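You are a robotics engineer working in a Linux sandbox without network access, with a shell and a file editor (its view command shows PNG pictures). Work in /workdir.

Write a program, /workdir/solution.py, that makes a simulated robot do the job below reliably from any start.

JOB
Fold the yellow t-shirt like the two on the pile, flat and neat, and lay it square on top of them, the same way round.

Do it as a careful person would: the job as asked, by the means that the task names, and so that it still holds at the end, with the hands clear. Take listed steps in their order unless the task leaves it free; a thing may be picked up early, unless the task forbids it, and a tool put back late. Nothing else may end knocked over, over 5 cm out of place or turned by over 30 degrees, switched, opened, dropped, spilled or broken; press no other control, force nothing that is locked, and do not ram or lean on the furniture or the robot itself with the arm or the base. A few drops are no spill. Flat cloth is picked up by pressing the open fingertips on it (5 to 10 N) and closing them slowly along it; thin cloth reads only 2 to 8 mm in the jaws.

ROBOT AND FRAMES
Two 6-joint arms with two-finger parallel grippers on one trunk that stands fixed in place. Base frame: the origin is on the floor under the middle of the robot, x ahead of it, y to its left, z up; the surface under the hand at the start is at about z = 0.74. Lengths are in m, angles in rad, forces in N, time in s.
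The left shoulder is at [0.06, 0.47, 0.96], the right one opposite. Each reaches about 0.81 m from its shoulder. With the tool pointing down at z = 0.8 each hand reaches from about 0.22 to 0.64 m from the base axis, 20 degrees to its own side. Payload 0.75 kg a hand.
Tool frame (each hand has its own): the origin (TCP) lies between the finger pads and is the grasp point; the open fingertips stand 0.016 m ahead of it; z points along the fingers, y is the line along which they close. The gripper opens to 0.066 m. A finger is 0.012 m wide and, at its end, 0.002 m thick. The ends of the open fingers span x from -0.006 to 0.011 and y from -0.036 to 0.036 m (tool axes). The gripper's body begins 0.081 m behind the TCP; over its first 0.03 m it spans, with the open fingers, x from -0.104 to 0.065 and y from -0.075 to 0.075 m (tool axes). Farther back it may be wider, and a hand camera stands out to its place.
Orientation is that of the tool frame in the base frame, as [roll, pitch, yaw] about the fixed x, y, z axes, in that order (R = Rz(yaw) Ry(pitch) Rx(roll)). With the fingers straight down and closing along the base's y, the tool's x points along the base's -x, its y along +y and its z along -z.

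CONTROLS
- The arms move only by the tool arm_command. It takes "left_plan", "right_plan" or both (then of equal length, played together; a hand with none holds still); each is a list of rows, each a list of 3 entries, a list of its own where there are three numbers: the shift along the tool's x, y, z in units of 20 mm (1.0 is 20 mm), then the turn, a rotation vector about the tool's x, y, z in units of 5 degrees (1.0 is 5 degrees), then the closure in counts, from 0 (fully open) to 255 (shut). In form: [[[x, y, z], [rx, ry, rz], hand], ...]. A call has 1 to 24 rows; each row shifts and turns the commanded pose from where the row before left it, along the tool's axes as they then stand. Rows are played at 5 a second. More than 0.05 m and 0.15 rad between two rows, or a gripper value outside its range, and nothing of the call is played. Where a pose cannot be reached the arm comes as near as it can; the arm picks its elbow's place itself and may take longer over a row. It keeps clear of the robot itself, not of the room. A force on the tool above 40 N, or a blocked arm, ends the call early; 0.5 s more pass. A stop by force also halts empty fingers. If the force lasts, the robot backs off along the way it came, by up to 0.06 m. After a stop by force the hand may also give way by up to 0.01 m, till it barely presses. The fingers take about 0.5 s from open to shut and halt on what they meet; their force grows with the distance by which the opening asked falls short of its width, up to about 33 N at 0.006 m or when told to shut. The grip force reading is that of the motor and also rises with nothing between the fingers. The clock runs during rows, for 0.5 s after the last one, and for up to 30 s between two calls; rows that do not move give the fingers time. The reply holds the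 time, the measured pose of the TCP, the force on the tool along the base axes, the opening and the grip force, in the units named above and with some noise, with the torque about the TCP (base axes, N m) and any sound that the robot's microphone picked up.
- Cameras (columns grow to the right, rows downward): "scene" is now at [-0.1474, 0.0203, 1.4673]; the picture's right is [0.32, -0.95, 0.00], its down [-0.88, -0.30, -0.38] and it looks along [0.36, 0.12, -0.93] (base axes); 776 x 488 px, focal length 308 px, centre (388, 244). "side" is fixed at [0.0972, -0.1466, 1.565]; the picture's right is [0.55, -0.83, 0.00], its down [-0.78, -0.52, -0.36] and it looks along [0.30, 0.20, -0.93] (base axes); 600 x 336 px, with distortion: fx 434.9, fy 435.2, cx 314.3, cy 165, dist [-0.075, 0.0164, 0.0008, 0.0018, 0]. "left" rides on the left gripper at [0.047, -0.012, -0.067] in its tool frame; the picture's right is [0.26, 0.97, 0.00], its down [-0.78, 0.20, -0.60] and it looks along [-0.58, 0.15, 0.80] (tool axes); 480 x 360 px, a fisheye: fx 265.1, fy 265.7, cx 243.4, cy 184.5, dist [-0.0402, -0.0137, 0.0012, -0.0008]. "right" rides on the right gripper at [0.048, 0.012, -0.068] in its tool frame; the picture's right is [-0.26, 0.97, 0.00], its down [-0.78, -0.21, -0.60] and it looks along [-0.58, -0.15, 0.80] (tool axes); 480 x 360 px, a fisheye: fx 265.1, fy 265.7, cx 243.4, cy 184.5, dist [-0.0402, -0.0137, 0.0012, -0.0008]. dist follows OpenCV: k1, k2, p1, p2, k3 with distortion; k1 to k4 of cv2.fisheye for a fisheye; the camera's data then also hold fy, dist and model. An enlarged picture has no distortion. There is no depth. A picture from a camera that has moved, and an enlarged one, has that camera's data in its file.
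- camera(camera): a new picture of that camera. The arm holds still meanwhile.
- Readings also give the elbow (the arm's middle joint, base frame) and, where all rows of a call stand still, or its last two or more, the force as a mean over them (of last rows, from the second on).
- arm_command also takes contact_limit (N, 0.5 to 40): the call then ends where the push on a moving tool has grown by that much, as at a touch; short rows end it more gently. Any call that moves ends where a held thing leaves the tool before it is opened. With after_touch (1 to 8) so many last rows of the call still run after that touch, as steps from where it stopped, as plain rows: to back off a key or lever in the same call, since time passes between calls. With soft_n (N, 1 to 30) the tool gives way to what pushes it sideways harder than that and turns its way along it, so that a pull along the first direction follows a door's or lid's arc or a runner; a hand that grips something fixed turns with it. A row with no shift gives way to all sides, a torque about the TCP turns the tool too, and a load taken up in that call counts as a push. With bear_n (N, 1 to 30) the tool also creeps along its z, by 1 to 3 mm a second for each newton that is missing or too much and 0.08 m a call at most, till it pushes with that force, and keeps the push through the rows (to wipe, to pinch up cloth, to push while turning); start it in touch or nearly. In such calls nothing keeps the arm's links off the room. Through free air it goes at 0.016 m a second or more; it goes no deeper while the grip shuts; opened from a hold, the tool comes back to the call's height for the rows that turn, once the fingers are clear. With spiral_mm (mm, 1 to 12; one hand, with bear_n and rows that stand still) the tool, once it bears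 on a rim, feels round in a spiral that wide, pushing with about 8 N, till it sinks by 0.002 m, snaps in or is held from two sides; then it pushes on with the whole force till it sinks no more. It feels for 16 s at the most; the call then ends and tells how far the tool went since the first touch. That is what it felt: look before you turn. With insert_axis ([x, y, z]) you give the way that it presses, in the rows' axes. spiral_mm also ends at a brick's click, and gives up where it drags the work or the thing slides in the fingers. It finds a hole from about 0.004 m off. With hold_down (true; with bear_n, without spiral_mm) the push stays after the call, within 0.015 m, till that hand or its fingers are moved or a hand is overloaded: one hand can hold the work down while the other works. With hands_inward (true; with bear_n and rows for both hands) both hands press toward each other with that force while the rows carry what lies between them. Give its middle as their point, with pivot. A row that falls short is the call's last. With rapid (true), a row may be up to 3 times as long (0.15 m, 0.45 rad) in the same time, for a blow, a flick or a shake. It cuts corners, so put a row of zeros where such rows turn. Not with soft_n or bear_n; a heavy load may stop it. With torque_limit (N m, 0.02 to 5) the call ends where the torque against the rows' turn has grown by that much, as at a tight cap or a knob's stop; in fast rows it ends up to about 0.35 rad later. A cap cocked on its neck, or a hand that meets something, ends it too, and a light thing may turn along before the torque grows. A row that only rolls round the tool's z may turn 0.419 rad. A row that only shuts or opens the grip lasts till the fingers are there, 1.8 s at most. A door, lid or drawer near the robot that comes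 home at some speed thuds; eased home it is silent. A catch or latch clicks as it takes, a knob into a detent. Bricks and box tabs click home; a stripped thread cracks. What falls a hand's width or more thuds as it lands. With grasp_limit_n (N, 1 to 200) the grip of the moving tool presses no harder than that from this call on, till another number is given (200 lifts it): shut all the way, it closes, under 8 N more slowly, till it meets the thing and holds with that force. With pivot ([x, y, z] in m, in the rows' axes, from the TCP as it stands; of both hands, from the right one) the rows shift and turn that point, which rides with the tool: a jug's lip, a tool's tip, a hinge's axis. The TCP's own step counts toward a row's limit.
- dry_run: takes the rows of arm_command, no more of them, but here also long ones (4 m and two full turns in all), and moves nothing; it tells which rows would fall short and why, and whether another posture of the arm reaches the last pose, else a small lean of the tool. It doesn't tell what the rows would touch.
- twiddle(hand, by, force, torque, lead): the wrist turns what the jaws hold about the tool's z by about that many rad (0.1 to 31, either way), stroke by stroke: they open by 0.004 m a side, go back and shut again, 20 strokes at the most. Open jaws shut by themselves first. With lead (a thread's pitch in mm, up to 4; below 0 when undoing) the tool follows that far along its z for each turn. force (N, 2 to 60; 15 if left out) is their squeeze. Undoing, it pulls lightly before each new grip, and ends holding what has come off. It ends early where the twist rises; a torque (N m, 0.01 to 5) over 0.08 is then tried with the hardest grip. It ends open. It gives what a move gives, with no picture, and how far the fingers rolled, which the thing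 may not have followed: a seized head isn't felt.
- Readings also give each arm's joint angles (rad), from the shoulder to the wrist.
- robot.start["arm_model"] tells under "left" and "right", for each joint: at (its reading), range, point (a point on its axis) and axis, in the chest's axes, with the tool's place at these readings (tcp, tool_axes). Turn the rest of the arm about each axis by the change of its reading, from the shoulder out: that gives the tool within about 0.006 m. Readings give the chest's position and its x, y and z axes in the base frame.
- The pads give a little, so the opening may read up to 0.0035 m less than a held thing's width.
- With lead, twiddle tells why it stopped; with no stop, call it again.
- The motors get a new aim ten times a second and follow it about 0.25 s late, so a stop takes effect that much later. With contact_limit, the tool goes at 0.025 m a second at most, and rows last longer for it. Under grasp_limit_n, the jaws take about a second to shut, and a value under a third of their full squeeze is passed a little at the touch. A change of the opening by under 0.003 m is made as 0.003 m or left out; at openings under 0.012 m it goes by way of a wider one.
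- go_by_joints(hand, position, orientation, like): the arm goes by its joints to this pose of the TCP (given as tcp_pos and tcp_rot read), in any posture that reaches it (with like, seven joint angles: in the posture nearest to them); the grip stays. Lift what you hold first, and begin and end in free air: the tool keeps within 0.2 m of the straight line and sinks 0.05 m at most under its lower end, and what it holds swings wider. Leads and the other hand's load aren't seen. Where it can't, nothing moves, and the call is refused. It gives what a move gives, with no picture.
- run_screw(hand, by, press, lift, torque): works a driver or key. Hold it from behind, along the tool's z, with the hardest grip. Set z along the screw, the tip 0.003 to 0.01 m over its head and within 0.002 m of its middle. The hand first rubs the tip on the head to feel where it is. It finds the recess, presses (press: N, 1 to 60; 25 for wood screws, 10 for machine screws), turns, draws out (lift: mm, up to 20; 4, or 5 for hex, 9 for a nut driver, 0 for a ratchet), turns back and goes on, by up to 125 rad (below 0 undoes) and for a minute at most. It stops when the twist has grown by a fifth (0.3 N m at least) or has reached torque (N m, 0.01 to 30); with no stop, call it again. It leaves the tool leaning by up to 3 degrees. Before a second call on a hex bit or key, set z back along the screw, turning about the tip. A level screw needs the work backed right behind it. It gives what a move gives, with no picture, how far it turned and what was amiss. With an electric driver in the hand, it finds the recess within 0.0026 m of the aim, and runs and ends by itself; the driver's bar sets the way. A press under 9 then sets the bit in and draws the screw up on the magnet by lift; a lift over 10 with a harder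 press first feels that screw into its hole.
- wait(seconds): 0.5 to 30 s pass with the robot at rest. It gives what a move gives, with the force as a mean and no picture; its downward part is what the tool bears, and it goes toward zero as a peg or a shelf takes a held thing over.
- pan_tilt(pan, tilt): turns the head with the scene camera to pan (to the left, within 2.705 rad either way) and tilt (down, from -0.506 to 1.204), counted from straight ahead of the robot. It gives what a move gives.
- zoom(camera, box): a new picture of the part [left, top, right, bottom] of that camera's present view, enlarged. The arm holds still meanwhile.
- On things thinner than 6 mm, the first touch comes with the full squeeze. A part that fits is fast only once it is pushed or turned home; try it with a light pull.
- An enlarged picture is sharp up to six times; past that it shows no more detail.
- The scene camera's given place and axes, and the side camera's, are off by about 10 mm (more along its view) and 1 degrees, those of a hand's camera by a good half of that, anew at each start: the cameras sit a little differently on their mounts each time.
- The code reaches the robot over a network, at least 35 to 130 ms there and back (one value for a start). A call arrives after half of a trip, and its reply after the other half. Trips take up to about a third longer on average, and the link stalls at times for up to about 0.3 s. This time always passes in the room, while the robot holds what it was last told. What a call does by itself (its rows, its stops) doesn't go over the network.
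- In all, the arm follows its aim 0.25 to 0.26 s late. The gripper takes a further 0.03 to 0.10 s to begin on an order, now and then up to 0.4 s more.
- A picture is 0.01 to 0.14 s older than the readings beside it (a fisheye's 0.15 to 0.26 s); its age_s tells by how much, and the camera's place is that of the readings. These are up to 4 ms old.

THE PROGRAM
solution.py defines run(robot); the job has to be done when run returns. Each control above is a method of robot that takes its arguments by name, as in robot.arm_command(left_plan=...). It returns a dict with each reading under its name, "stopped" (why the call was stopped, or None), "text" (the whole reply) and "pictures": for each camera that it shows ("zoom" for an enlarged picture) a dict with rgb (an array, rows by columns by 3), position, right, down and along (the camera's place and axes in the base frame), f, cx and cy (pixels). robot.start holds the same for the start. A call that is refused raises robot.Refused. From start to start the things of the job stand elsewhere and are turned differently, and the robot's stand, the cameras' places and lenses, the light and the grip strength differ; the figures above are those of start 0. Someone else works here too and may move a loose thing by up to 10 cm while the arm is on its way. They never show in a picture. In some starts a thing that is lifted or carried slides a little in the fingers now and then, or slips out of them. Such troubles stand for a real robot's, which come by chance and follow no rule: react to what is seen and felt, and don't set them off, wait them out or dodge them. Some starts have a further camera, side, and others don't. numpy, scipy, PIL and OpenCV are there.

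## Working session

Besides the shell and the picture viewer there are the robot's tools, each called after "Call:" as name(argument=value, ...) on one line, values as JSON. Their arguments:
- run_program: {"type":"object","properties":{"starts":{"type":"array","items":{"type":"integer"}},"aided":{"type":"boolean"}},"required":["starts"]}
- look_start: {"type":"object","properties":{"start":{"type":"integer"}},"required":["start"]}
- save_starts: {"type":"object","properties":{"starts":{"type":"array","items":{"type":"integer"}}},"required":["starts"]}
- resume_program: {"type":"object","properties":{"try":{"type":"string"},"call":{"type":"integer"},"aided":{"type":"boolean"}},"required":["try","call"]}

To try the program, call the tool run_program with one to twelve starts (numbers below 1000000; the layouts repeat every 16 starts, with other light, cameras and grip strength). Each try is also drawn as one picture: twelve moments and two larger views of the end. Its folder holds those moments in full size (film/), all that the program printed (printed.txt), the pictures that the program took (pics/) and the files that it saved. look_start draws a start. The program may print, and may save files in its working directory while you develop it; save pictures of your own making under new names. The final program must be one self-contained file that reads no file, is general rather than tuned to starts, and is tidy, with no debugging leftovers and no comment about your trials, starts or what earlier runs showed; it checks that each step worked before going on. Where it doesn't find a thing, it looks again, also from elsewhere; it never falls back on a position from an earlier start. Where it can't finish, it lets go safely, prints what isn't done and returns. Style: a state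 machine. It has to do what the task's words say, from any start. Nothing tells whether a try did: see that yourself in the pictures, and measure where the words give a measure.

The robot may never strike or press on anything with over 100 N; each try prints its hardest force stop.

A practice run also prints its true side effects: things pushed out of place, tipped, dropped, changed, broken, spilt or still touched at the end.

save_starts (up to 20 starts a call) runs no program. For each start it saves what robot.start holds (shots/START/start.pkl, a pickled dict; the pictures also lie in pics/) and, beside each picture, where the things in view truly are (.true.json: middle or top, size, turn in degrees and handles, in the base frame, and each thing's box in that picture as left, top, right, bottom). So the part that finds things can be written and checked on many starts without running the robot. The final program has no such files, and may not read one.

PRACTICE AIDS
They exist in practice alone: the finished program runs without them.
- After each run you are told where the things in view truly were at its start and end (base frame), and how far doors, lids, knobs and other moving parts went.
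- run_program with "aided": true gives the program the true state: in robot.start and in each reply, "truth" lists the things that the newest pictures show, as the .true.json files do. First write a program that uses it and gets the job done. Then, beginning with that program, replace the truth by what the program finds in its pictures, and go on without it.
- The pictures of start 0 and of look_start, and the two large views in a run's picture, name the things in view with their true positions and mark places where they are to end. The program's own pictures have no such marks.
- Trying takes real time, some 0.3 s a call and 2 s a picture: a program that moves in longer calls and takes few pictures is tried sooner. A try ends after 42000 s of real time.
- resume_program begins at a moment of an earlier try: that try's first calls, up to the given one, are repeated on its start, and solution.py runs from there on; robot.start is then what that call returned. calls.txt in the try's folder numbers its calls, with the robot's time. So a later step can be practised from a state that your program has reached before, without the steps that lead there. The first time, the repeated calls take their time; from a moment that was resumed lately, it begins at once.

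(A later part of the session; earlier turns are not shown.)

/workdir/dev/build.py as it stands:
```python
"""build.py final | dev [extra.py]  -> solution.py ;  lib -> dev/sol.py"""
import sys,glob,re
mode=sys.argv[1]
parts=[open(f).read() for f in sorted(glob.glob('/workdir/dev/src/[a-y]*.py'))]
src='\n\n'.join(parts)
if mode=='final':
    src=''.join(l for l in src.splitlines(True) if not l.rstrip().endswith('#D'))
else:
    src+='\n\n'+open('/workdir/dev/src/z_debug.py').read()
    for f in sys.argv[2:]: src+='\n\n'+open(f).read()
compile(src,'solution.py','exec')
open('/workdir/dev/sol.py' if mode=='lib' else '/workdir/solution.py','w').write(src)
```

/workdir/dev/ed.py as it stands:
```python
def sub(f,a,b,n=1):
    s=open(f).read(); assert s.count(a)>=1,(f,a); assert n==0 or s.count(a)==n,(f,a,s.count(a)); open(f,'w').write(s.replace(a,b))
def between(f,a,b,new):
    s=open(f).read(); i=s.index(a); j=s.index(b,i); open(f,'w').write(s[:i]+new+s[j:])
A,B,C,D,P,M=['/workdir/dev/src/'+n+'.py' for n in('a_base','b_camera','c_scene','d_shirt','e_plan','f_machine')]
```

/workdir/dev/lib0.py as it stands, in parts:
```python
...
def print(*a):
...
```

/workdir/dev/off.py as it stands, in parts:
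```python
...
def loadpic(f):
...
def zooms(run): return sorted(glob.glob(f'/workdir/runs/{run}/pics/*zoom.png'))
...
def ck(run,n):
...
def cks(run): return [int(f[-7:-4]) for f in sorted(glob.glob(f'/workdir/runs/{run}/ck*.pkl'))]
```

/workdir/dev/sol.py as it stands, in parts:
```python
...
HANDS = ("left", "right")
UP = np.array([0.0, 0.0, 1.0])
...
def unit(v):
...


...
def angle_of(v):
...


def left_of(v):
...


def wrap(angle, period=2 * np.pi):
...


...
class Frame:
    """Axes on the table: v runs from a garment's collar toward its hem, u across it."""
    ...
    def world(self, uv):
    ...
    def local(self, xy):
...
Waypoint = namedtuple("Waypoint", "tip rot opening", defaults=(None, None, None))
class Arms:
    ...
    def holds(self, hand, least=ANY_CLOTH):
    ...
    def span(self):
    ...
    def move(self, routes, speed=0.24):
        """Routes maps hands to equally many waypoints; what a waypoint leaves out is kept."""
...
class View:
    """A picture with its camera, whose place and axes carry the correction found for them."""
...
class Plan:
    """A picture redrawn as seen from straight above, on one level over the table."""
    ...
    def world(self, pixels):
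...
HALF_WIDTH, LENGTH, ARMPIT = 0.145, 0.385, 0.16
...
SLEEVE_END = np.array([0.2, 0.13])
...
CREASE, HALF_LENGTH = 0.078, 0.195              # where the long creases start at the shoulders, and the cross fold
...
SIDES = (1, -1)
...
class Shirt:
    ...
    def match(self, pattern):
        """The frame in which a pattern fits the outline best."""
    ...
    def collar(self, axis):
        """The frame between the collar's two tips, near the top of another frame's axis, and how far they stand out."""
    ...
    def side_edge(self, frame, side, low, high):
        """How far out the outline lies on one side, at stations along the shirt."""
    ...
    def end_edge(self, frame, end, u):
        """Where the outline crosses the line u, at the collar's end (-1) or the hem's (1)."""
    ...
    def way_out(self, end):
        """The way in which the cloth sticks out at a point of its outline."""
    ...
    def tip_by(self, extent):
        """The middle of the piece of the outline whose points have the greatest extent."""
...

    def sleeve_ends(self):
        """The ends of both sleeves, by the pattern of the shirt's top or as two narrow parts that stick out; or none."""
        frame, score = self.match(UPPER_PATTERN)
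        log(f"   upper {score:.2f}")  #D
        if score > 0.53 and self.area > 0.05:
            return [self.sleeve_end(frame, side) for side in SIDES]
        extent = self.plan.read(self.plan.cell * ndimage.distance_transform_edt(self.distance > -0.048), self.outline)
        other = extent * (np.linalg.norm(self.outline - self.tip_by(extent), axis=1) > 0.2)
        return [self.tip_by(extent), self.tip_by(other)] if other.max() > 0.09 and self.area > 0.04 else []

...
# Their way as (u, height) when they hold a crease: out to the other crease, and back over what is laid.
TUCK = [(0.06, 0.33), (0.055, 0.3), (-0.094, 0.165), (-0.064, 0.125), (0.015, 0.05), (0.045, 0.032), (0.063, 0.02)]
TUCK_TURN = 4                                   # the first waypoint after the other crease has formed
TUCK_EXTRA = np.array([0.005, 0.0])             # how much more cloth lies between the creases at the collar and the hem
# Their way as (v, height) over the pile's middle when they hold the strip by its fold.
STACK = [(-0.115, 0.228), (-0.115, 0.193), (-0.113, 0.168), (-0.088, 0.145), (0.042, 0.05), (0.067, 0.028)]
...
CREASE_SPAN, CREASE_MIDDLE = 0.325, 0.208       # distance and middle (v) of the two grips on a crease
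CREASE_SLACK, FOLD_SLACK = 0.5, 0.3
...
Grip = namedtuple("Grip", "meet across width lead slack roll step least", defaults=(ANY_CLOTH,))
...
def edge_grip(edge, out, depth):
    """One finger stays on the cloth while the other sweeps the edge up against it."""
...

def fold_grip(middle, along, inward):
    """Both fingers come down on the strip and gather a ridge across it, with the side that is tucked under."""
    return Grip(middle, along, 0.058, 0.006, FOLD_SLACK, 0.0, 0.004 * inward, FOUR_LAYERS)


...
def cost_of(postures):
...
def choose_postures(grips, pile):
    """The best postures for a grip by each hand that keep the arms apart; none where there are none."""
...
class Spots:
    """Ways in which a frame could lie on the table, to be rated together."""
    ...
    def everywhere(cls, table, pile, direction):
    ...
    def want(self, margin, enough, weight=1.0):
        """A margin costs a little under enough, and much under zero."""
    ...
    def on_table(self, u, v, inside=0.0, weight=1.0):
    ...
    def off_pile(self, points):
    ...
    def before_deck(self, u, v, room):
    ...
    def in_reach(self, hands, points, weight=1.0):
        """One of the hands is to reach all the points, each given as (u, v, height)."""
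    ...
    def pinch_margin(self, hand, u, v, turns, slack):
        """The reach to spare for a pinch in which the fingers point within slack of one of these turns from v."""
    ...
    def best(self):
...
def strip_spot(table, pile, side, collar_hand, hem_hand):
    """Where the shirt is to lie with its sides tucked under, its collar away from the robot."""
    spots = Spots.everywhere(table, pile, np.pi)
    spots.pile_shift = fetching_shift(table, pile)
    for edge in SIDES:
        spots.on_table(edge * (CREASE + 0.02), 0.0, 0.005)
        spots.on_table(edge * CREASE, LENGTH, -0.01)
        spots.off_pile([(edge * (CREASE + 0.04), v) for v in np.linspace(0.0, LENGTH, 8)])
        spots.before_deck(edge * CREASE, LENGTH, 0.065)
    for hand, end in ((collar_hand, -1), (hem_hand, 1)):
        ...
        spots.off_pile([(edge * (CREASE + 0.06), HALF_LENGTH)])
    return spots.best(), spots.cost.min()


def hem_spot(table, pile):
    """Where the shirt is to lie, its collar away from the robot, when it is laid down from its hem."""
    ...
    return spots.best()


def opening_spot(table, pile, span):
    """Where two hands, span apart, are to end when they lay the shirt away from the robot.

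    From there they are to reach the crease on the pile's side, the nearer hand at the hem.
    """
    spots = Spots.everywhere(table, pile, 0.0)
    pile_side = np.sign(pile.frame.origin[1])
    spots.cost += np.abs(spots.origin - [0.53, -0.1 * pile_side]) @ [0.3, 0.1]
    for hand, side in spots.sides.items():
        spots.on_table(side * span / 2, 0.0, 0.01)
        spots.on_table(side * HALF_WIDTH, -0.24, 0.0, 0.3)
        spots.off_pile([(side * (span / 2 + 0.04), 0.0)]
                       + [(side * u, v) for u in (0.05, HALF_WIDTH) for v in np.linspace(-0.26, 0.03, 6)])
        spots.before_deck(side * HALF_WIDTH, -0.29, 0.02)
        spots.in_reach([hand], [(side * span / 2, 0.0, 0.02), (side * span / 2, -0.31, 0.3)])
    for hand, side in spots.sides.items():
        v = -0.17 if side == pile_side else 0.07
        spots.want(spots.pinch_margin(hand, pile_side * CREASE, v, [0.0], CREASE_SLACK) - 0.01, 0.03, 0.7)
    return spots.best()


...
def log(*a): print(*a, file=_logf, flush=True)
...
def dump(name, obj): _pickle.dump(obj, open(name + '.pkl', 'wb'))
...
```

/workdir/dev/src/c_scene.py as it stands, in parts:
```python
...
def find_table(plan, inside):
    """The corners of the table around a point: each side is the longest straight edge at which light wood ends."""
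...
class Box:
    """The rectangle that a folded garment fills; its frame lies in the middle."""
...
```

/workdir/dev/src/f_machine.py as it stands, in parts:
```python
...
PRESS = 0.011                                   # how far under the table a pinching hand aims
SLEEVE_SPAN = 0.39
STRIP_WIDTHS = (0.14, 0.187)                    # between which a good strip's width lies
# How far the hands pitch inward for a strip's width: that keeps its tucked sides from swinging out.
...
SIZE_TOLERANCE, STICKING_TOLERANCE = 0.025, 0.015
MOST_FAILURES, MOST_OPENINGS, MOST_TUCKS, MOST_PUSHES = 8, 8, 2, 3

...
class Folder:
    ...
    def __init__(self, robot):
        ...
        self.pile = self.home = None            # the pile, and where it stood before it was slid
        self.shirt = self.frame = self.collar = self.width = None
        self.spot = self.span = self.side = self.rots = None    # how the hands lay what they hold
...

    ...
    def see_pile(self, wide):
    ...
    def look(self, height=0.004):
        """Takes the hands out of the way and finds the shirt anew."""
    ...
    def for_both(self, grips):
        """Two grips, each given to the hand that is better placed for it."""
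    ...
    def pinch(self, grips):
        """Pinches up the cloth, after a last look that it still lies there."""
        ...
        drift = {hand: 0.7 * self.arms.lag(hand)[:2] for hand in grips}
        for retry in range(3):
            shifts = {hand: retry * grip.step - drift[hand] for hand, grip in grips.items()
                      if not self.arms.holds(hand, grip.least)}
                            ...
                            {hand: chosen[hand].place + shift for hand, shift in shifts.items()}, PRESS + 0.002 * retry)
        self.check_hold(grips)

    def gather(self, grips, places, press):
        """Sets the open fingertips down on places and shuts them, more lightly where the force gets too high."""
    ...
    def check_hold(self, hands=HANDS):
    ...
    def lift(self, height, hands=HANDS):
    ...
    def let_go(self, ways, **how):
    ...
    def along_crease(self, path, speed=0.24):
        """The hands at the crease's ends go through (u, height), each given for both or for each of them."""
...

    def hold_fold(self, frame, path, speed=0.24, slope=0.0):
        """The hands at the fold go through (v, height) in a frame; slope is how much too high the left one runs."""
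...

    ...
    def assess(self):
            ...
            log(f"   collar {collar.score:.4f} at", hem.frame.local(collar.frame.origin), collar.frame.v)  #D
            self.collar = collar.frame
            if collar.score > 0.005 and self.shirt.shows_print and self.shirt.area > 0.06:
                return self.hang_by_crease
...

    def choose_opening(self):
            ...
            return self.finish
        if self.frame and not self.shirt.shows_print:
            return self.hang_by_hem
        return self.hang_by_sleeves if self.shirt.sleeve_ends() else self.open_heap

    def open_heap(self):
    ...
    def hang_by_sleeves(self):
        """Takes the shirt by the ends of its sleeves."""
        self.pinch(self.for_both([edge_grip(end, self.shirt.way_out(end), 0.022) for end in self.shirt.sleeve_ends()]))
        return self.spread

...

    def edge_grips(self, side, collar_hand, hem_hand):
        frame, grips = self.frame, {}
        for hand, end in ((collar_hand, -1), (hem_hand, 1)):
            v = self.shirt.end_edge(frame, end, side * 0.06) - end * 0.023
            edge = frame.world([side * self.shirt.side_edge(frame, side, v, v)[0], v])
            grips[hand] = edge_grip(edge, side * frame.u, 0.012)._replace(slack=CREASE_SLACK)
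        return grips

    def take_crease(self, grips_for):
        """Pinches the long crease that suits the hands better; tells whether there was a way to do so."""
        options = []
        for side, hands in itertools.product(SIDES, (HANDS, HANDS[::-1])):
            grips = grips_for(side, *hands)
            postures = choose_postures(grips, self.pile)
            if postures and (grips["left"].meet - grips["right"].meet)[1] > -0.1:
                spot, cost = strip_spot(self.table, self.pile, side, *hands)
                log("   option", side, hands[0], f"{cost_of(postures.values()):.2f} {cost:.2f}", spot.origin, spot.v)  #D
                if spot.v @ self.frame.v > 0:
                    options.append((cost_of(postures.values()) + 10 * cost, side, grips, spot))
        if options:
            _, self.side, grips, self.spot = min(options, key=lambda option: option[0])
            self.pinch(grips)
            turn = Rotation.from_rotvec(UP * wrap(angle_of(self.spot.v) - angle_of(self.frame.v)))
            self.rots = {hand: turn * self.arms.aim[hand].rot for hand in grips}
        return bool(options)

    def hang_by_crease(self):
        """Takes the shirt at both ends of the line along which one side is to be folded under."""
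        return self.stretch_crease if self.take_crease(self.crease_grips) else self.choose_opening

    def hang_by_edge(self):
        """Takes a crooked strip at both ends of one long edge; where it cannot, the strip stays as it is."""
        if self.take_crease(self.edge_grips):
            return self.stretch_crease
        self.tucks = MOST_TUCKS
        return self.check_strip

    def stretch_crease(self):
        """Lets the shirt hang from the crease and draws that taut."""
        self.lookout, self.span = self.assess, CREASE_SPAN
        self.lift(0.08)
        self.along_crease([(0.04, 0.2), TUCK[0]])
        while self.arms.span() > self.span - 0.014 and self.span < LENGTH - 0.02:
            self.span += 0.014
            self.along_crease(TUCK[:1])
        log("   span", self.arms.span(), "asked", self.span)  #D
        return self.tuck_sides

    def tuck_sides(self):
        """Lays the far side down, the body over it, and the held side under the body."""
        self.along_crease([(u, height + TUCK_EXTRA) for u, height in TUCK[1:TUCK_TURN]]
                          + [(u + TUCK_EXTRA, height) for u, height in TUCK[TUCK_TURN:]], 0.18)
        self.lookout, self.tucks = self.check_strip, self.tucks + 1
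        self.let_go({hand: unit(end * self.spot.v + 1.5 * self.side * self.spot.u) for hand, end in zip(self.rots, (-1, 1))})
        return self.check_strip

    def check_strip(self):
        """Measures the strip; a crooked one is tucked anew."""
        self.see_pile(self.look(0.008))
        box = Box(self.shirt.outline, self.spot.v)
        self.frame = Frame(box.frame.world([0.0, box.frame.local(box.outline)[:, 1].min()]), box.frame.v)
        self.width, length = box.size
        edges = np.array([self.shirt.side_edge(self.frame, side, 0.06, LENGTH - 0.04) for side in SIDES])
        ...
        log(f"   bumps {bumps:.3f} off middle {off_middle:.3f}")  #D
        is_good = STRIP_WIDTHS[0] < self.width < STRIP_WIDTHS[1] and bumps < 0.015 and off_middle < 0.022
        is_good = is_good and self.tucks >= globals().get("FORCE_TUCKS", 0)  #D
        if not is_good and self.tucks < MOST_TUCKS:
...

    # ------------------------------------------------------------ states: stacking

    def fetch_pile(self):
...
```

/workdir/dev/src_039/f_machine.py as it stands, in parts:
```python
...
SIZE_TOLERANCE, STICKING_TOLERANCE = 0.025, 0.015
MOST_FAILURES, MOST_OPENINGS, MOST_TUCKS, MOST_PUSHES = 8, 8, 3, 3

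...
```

View /workdir/tmp/a.jpg

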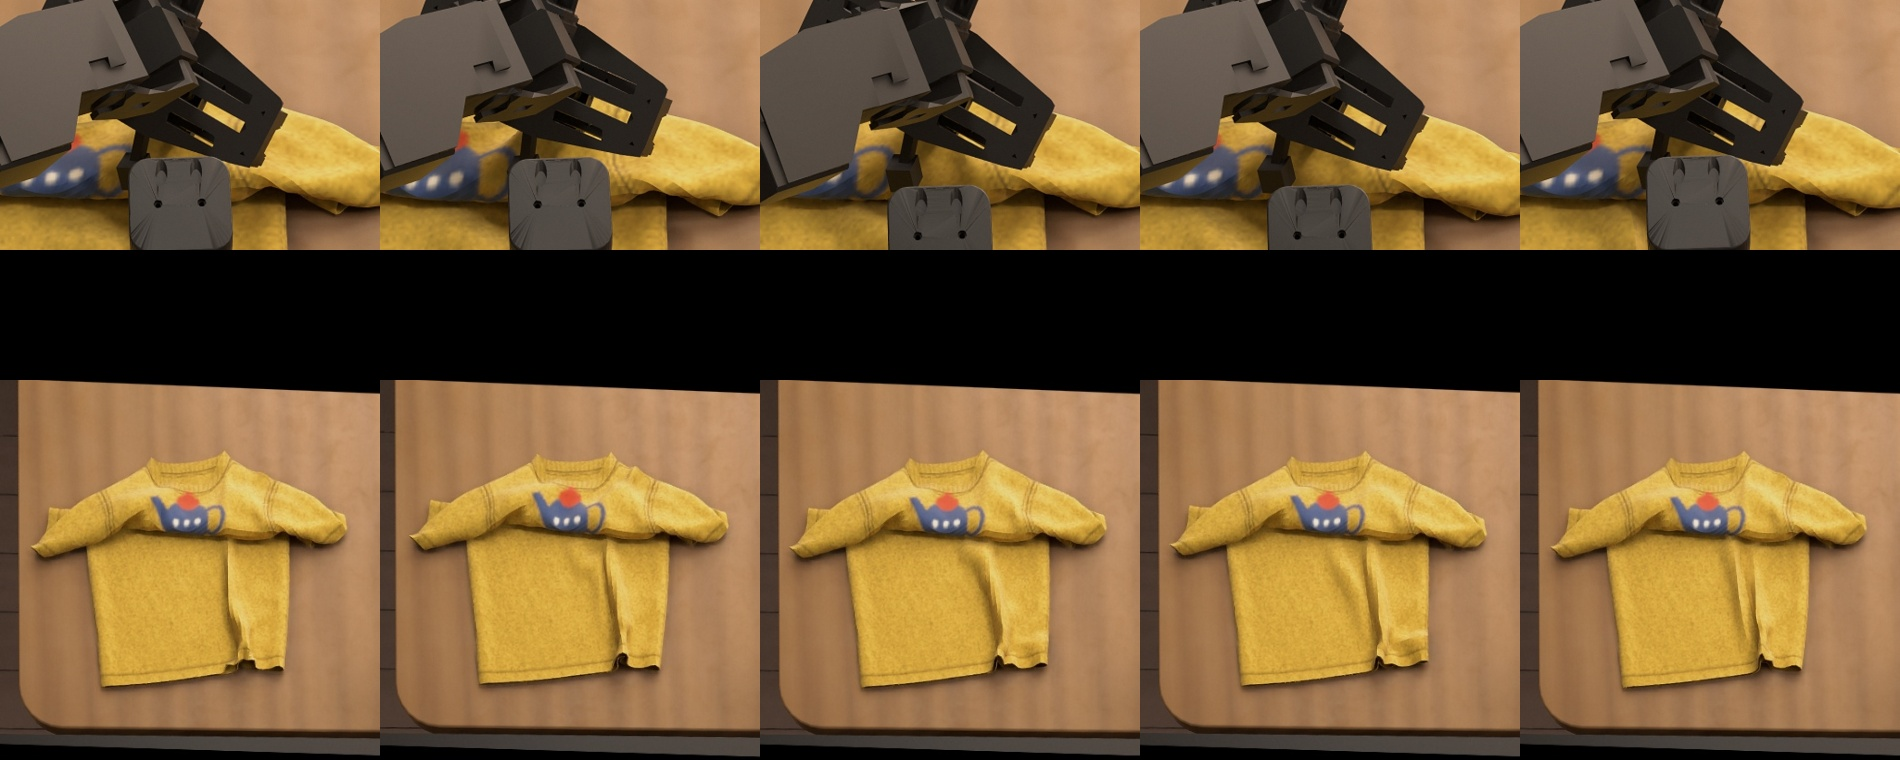

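```bash
cd /workdir/dev
python3 - <<'EOF'
from ed import *
# ---- retry by roll
between(M,'''        for retry in range(3):
            shifts =''','''        self.check_hold(grips)

    def gather''','''        for retry, roll in enumerate(RETRY_ROLLS):
            shifts = {hand: retry * grip.step - drift[hand] for hand, grip in grips.items()
                      if not self.arms.holds(hand, grip.least)}
            if not shifts:
                break
            if retry:
                log("   RETRY", list(shifts))  #D
                turns = {hand: Rotation.from_rotvec(np.r_[left_of(grips[hand].across), 0.0] * roll) for hand in shifts}
                self.arms.move({hand: [Waypoint(None, turns[hand] * chosen[hand].rot, grips[hand].width)] for hand in shifts})
            self.gather({hand: grips[hand]._replace(meet=grips[hand].meet + shift) for hand, shift in shifts.items()},
                        {hand: chosen[hand].place + shift for hand, shift in shifts.items()}, PRESS + 0.001 * retry)
''')
sub(M,'SLEEVE_SPAN = 0.39\n','RETRY_ROLLS = (0.0, 0.06, -0.06, 0.11)          # a pinch misses where the hand leans, so that one finger stays in the air\nSLEEVE_SPAN = 0.39\n')
sub(M,'''        if self.frame and not self.shirt.shows_print:
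            return self.hang_by_hem
        return self.hang_by_sleeves if self.shirt.sleeve_ends() else self.open_heap
''','''        has_sleeves = bool(self.shirt.sleeve_ends(self.frame))
        if self.frame and not (has_sleeves and self.shirt.shows_print):
            return self.hang_by_hem
        return self.hang_by_sleeves if has_sleeves else self.open_heap
''')
sub(M,'''        self.pinch(self.for_both([edge_grip(end, self.shirt.way_out(end), 0.022) for end in self.shirt.sleeve_ends()]))
''','''        ends = self.shirt.sleeve_ends(self.frame)
        self.pinch(self.for_both([edge_grip(end, self.shirt.way_out(end), 0.022) for end in ends]))
''')
between(D,'''    def sleeve_ends(self):''','''        frame, score = self.match(UPPER''','''    def sleeve_ends(self, hem):
        """The ends of both sleeves, or none.

        They are found by the hem's frame, else by the pattern of the shirt's top or as narrow parts that stick out.
        """
        if hem:
            extents = [side * hem.local(self.outline)[:, 0] for side in SIDES]
            return [self.tip_by(extent) for extent in extents] if np.max(extents, 1).min() > HALF_WIDTH + 0.025 else []
''')
sub(D,'if score > 0.53 and self.area > 0.05:','if score > 0.6 and self.area > 0.05:')
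# ---- opening spot: either crease
between(P,'def opening_spot(','    return spots.best()\n','''def opening_spot(table, pile, span):
    """Where two hands, span apart, are to end when they lay the shirt away from the robot.

    From there they are to reach one of its creases, the hand on the pile's side at the hem.
    """
    spots = Spots.everywhere(table, pile, 0.0)
    pile_side = np.sign(pile.frame.origin[1])
    spots.cost += np.abs(spots.origin - [0.53, -0.1 * pile_side]) @ [0.3, 0.1]
    for hand, side in spots.sides.items():
        spots.on_table(side * span / 2, 0.0, -0.015)
        spots.on_table(side * HALF_WIDTH, -0.24, 0.0, 0.3)
        spots.off_pile([(side * (span / 2 + 0.04), 0.0)]
                       + [(side * u, v) for u in (0.05, HALF_WIDTH) for v in np.linspace(-0.26, 0.03, 6)])
        spots.before_deck(side * HALF_WIDTH, -0.29, 0.02)
        spots.in_reach([hand], [(side * span / 2, 0.0, 0.02), (side * span / 2, -0.31, 0.3)])
    margins = [[spots.pinch_margin(hand, crease * CREASE, -0.17 if side == pile_side else 0.07, [0.0], CREASE_SLACK)
                for hand, side in spots.sides.items()] for crease in SIDES]
    spots.want(np.min(margins, 1).max(0) - 0.01, 0.05, 0.7)
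''')
sub(P,'def hem_spot(','''def unfolding_spot(table, pile, side, collar_hand, hem_hand):
    """Where a strip is to lie when it is laid down from one edge, so that its other side lies open."""
    spots = Spots.everywhere(table, pile, np.pi)
    for u, v in ((CREASE, 0.0), (CREASE, LENGTH - 0.02), (-HALF_WIDTH, 0.04), (-HALF_WIDTH, LENGTH - 0.02)):
        spots.on_table(side * u, v)
    spots.off_pile([(-side * SLEEVE_END[0], SLEEVE_END[1])]
                   + [(side * u, v) for u in (CREASE + 0.03, -HALF_WIDTH) for v in np.linspace(0.0, LENGTH, 8)])
    spots.before_deck(-side * CREASE, LENGTH, 0.065)
    for hand, end in ((collar_hand, -1), (hem_hand, 1)):
        v = CREASE_MIDDLE + end * CREASE_SPAN / 2
        spots.in_reach([hand], [(side * u, v, height) for u, height in UNFOLD], 0.5)
        spots.want(spots.pinch_margin(hand, -side * CREASE, v, [np.pi], CREASE_SLACK) - 0.01, 0.05, 0.7)
    return spots.best(), spots.cost.min()


def hem_spot(''')
sub(P,'''# Their way as (v, height) over the pile's middle''','''# Their way as (u, height) when they hold a strip's edge and lay its other side open.
UNFOLD = [(-0.2, 0.34), (-0.22, 0.3), (0.04, 0.045)]
# Their way as (v, height) over the pile's middle''')
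sub(P,'def fold_grip(','''def loose_grip(middle, along, inward):
    """Both fingers come down on the cloth and gather it, whichever way suits the hand."""
    return Grip(middle, along, 0.042, 0.0, 1.3, 0.0, 0.003 * inward)


def fold_grip(''')
between(M,'    def edge_grips(','    def check_strip(','''    def edge_grips(self, side, collar_hand, hem_hand):
        frame, grips = self.frame, {}
        for hand, end in ((collar_hand, -1), (hem_hand, 1)):
            v = self.shirt.end_edge(frame, end, side * 0.04) - end * 0.035
            place = frame.world([side * (self.shirt.side_edge(frame, side, v, v)[0] - 0.025), v])
            grips[hand] = loose_grip(place, frame.v, -side * frame.u)
        return grips

    def take_lengthwise(self, sides, grips_for, spot_for):
        """Pinches both ends of the side that suits the hands best; tells whether there was a way to do so."""
        options = []
        for side, hands in itertools.product(sides, (HANDS, HANDS[::-1])):
            grips = grips_for(side, *hands)
            postures = choose_postures(grips, self.pile)
            if postures and (grips["left"].meet - grips["right"].meet)[1] > -0.1:
                spot, cost = spot_for(self.table, self.pile, side, *hands)
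                log("   option", side, hands[0], f"{cost_of(postures.values()):.2f} {cost:.2f}", spot.origin, spot.v)  #D
                if spot.v @ self.frame.v > 0:
                    options.append((cost_of(postures.values()) + 10 * cost, side, grips, spot))
        if options:
            _, self.side, grips, self.spot = min(options, key=lambda option: option[0])
            self.pinch(grips)
            turn = Rotation.from_rotvec(UP * wrap(angle_of(self.spot.v) - angle_of(self.frame.v)))
            self.rots = {hand: turn * self.arms.aim[hand].rot for hand in grips}
            self.lookout = self.assess
        return bool(options)

    def hang_by_crease(self):
        """Takes the shirt at both ends of the line along which one side is to be folded under."""
        if self.take_lengthwise(self.open_sides, self.crease_grips, strip_spot):
            return self.stretch_crease
        return self.choose_opening

    def stretch_crease(self):
        """Lets the shirt hang from the crease and draws that taut."""
        self.span = CREASE_SPAN
        self.lift(0.08)
        self.along_crease([(0.04, 0.2), TUCK[0]])
        while self.arms.span() > self.span - 0.014 and self.span < LENGTH - 0.02:
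            self.span += 0.014
            self.along_crease(TUCK[:1])
        log("   span", self.arms.span(), "asked", self.span)  #D
        return self.tuck_sides

    def tuck_sides(self):
        """Lays the far side down, the body over it, and the held side under the body."""
        self.along_crease([(u, height + TUCK_EXTRA) for u, height in TUCK[1:TUCK_TURN]]
                          + [(u + TUCK_EXTRA, height) for u, height in TUCK[TUCK_TURN:]], 0.18)
        self.lookout, self.tucks = self.check_strip, self.tucks + 1
        self.let_go_crease()
        return self.check_strip

''')
sub(M,'''    def hold_fold(''','''    def let_go_crease(self):
        self.let_go({hand: unit(end * self.spot.v + 1.5 * self.side * self.spot.u) for hand, end in zip(self.rots, (-1, 1))})

    def hold_fold(''')
sub(M,'''    # ------------------------------------------------------------ states: stacking
''','''    def hang_by_edge(self):
        """Takes a crooked strip at both ends of one long edge; where it cannot, the strip stays as it is."""
        if self.take_lengthwise(SIDES, self.edge_grips, unfolding_spot):
            return self.unfold_side
        self.tucks = MOST_TUCKS
        return self.check_strip

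    def unfold_side(self):
        """Lets the strip hang from its edge, so that the other side falls open, and lays it down so."""
        self.span = self.arms.span() + 0.03
        self.lift(0.08)
        self.along_crease([(-0.04, 0.22), UNFOLD[0]])
        self.along_crease(UNFOLD[1:], 0.18)
        self.let_go_crease()
        return self.check_side

    def check_side(self):
        """Sees whether that side lies open, with a straight edge and the collar in its place."""
        self.see_pile(self.look())
        side, frame = -self.side, Box(self.shirt.outline, self.spot.v).frame
        hem = self.shirt.end_edge(frame, 1, 0.0)
        edge = self.shirt.side_edge(frame, side, hem - 0.16, hem - 0.04)
        self.frame = Frame(frame.world([side * (np.median(edge) - HALF_WIDTH), hem - LENGTH]), frame.v)
        self.collar, score = self.shirt.collar(self.frame)
        log("   side", (1000 * edge).round(), "collar", score, self.frame.local(self.collar.origin), "area", self.shirt.area)  #D
        if score > 0.005 and self.shirt.shows_print and np.ptp(edge) < 0.025:
            self.open_sides = [side]
            return self.hang_by_crease
        return self.assess

    # ------------------------------------------------------------ states: stacking
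''')
sub(M,'''            self.collar = collar.frame
''','''            self.collar, self.open_sides = collar.frame, SIDES
''')
sub(M,"self.shirt = self.frame = self.collar = self.width = None","self.shirt = self.frame = self.collar = self.open_sides = self.width = None")
sub(M,'''        is_good = STRIP_WIDTHS[0] < self.width < STRIP_WIDTHS[1] and bumps < 0.015 and off_middle < 0.022
''','''        taper = np.ptp(edges.sum(0)); log(f"   taper {taper:.3f}")  #D
        is_good = (STRIP_WIDTHS[0] < self.width < STRIP_WIDTHS[1] and np.ptp(edges.sum(0)) < 0.03
                   and bumps < 0.015 and off_middle < 0.02)
''')
sub(M,"STRIP_WIDTHS = (0.14, 0.187) ","STRIP_WIDTHS = (0.144, 0.182)")
sub(M,"MOST_FAILURES, MOST_OPENINGS, MOST_TUCKS, MOST_PUSHES = 8, 8, 2, 3","MOST_FAILURES, MOST_OPENINGS, MOST_TUCKS, MOST_PUSHES = 8, 8, 3, 3")
sub(P,"(-0.094, 0.165), (-0.064, 0.125), (0.015, 0.05), (0.045, 0.032), (0.063, 0.02)]","(-0.094, 0.162), (-0.064, 0.122), (0.015, 0.05), (0.043, 0.032), (0.06, 0.02)]")
sub(P,"TUCK_EXTRA = np.array([0.005, 0.0]) ","TUCK_EXTRA = np.array([0.007, -0.002])")
EOF
python3 build.py lib x_par.py; python3 - <<'EOF'
from off import *
D,S=pickle.load(open('tables.pkl','rb')); L=pickle.load(open('layouts.pkl','rb'))
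for n in range(16):
    for run in sorted(glob.glob('../runs/04[2]_start*')+glob.glob('../runs/039_start*'))[::-1]:
        if int(run.split('start')[1])%16==n: break
    else: print('none',n); continue
    run=run.split('/')[-1]; m=ck(run,cks(run)[2]); v=View(loadpic(zooms(run)[0]),m.correction)
    t=find_table(Plan(v,[.5,0],.65,.004,0),m.pile.frame.origin); 
    if 'old' not in L: L[n]=(t,L[n][1],L[n][2])
    o=opening_spot(t,m.pile,.39); s=f'{n} {run} open {o.origin} {np.degrees(angle_of(o.v)):.0f}'
    for side in SIDES:
        f,c=unfolding_spot(t,m.pile,side,'left','right'); s+=f' | unfold {side} {f.origin} {np.degrees(wrap(angle_of(f.v)-np.pi)):.0f} {c:.2f}'
    print(s)
pickle.dump(L,open('layouts.pkl','wb'))
EOF
```

```text
0 042_start128 open [0.52 0.15] 0 | unfold 1 [0.65 0.03] 0 0.00 | unfold -1 [0.65 0.17] 0 0.00
1 042_start129 open [0.53 0.07] 10 | unfold 1 [0.65 0.03] 0 0.00 | unfold -1 [0.65 0.17] 0 0.00
2 042_start130 open [0.54 0.19] 0 | unfold 1 [0.69 0.1 ] 10 0.01 | unfold -1 [0.67 0.18] 0 0.01
3 042_start131 open [0.52 0.15] 0 | unfold 1 [0.65 0.03] 0 0.00 | unfold -1 [0.65 0.17] 0 0.00
4 039_start116 open [0.52 0.15] 0 | unfold 1 [0.65 0.03] 0 0.00 | unfold -1 [0.65 0.17] 0 0.00
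5 039_start117 open [0.53 0.01] 0 | unfold 1 [0.65 0.03] 0 0.00 | unfold -1 [0.65 0.17] 0 0.00
6 042_start134 open [0.53 0.16] 0 | unfold 1 [0.65 0.12] 10 0.02 | unfold -1 [0.65 0.17] 0 0.00
7 042_start135 open [0.53 0.  ] 0 | unfold 1 [0.65 0.03] 0 0.00 | unfold -1 [0.64 0.1 ] 0 0.05
8 042_start136 open [0.53 0.17] 5 | unfold 1 [0.69 0.28] 35 0.04 | unfold -1 [0.65 0.17] 0 0.00
9 039_start121 open [0.52 0.15] 0 | unfold 1 [0.65 0.03] 0 0.00 | unfold -1 [0.65 0.17] 0 0.00
10 039_start122 open [ 0.63 -0.02] 35 | unfold 1 [0.68 0.08] 45 0.21 | unfold -1 [0.63 0.12] 45 1.27
11 042_start123 open [0.53 0.01] 0 | unfold 1 [0.65 0.03] 0 0.00 | unfold -1 [0.65 0.17] 0 0.00
12 042_start124 open [0.52 0.15] 0 | unfold 1 [0.65 0.03] 0 0.00 | unfold -1 [0.65 0.17] 0 0.00
13 042_start125 open [0.52 0.15] 0 | unfold 1 [0.65 0.03] 0 0.00 | unfold -1 [0.65 0.17] 0 0.00
14 042_start126 open [0.52 0.15] 0 | unfold 1 [0.65 0.03] 0 0.00 | unfold -1 [0.65 0.17] 0 0.00
15 042_start127 open [0.53 0.17] 5 | unfold 1 [0.64 0.27] 30 0.03 | unfold -1 [0.66 0.2 ] 5 0.01
```

```bash
cd /workdir; wc -l dev/src/*
```

```text
  334 dev/src/a_base.py
  107 dev/src/b_camera.py
  121 dev/src/c_scene.py
  179 dev/src/d_shirt.py
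  231 dev/src/e_plan.py
  608 dev/src/f_machine.py
   89 dev/src/z_debug.py
 1669 total
```

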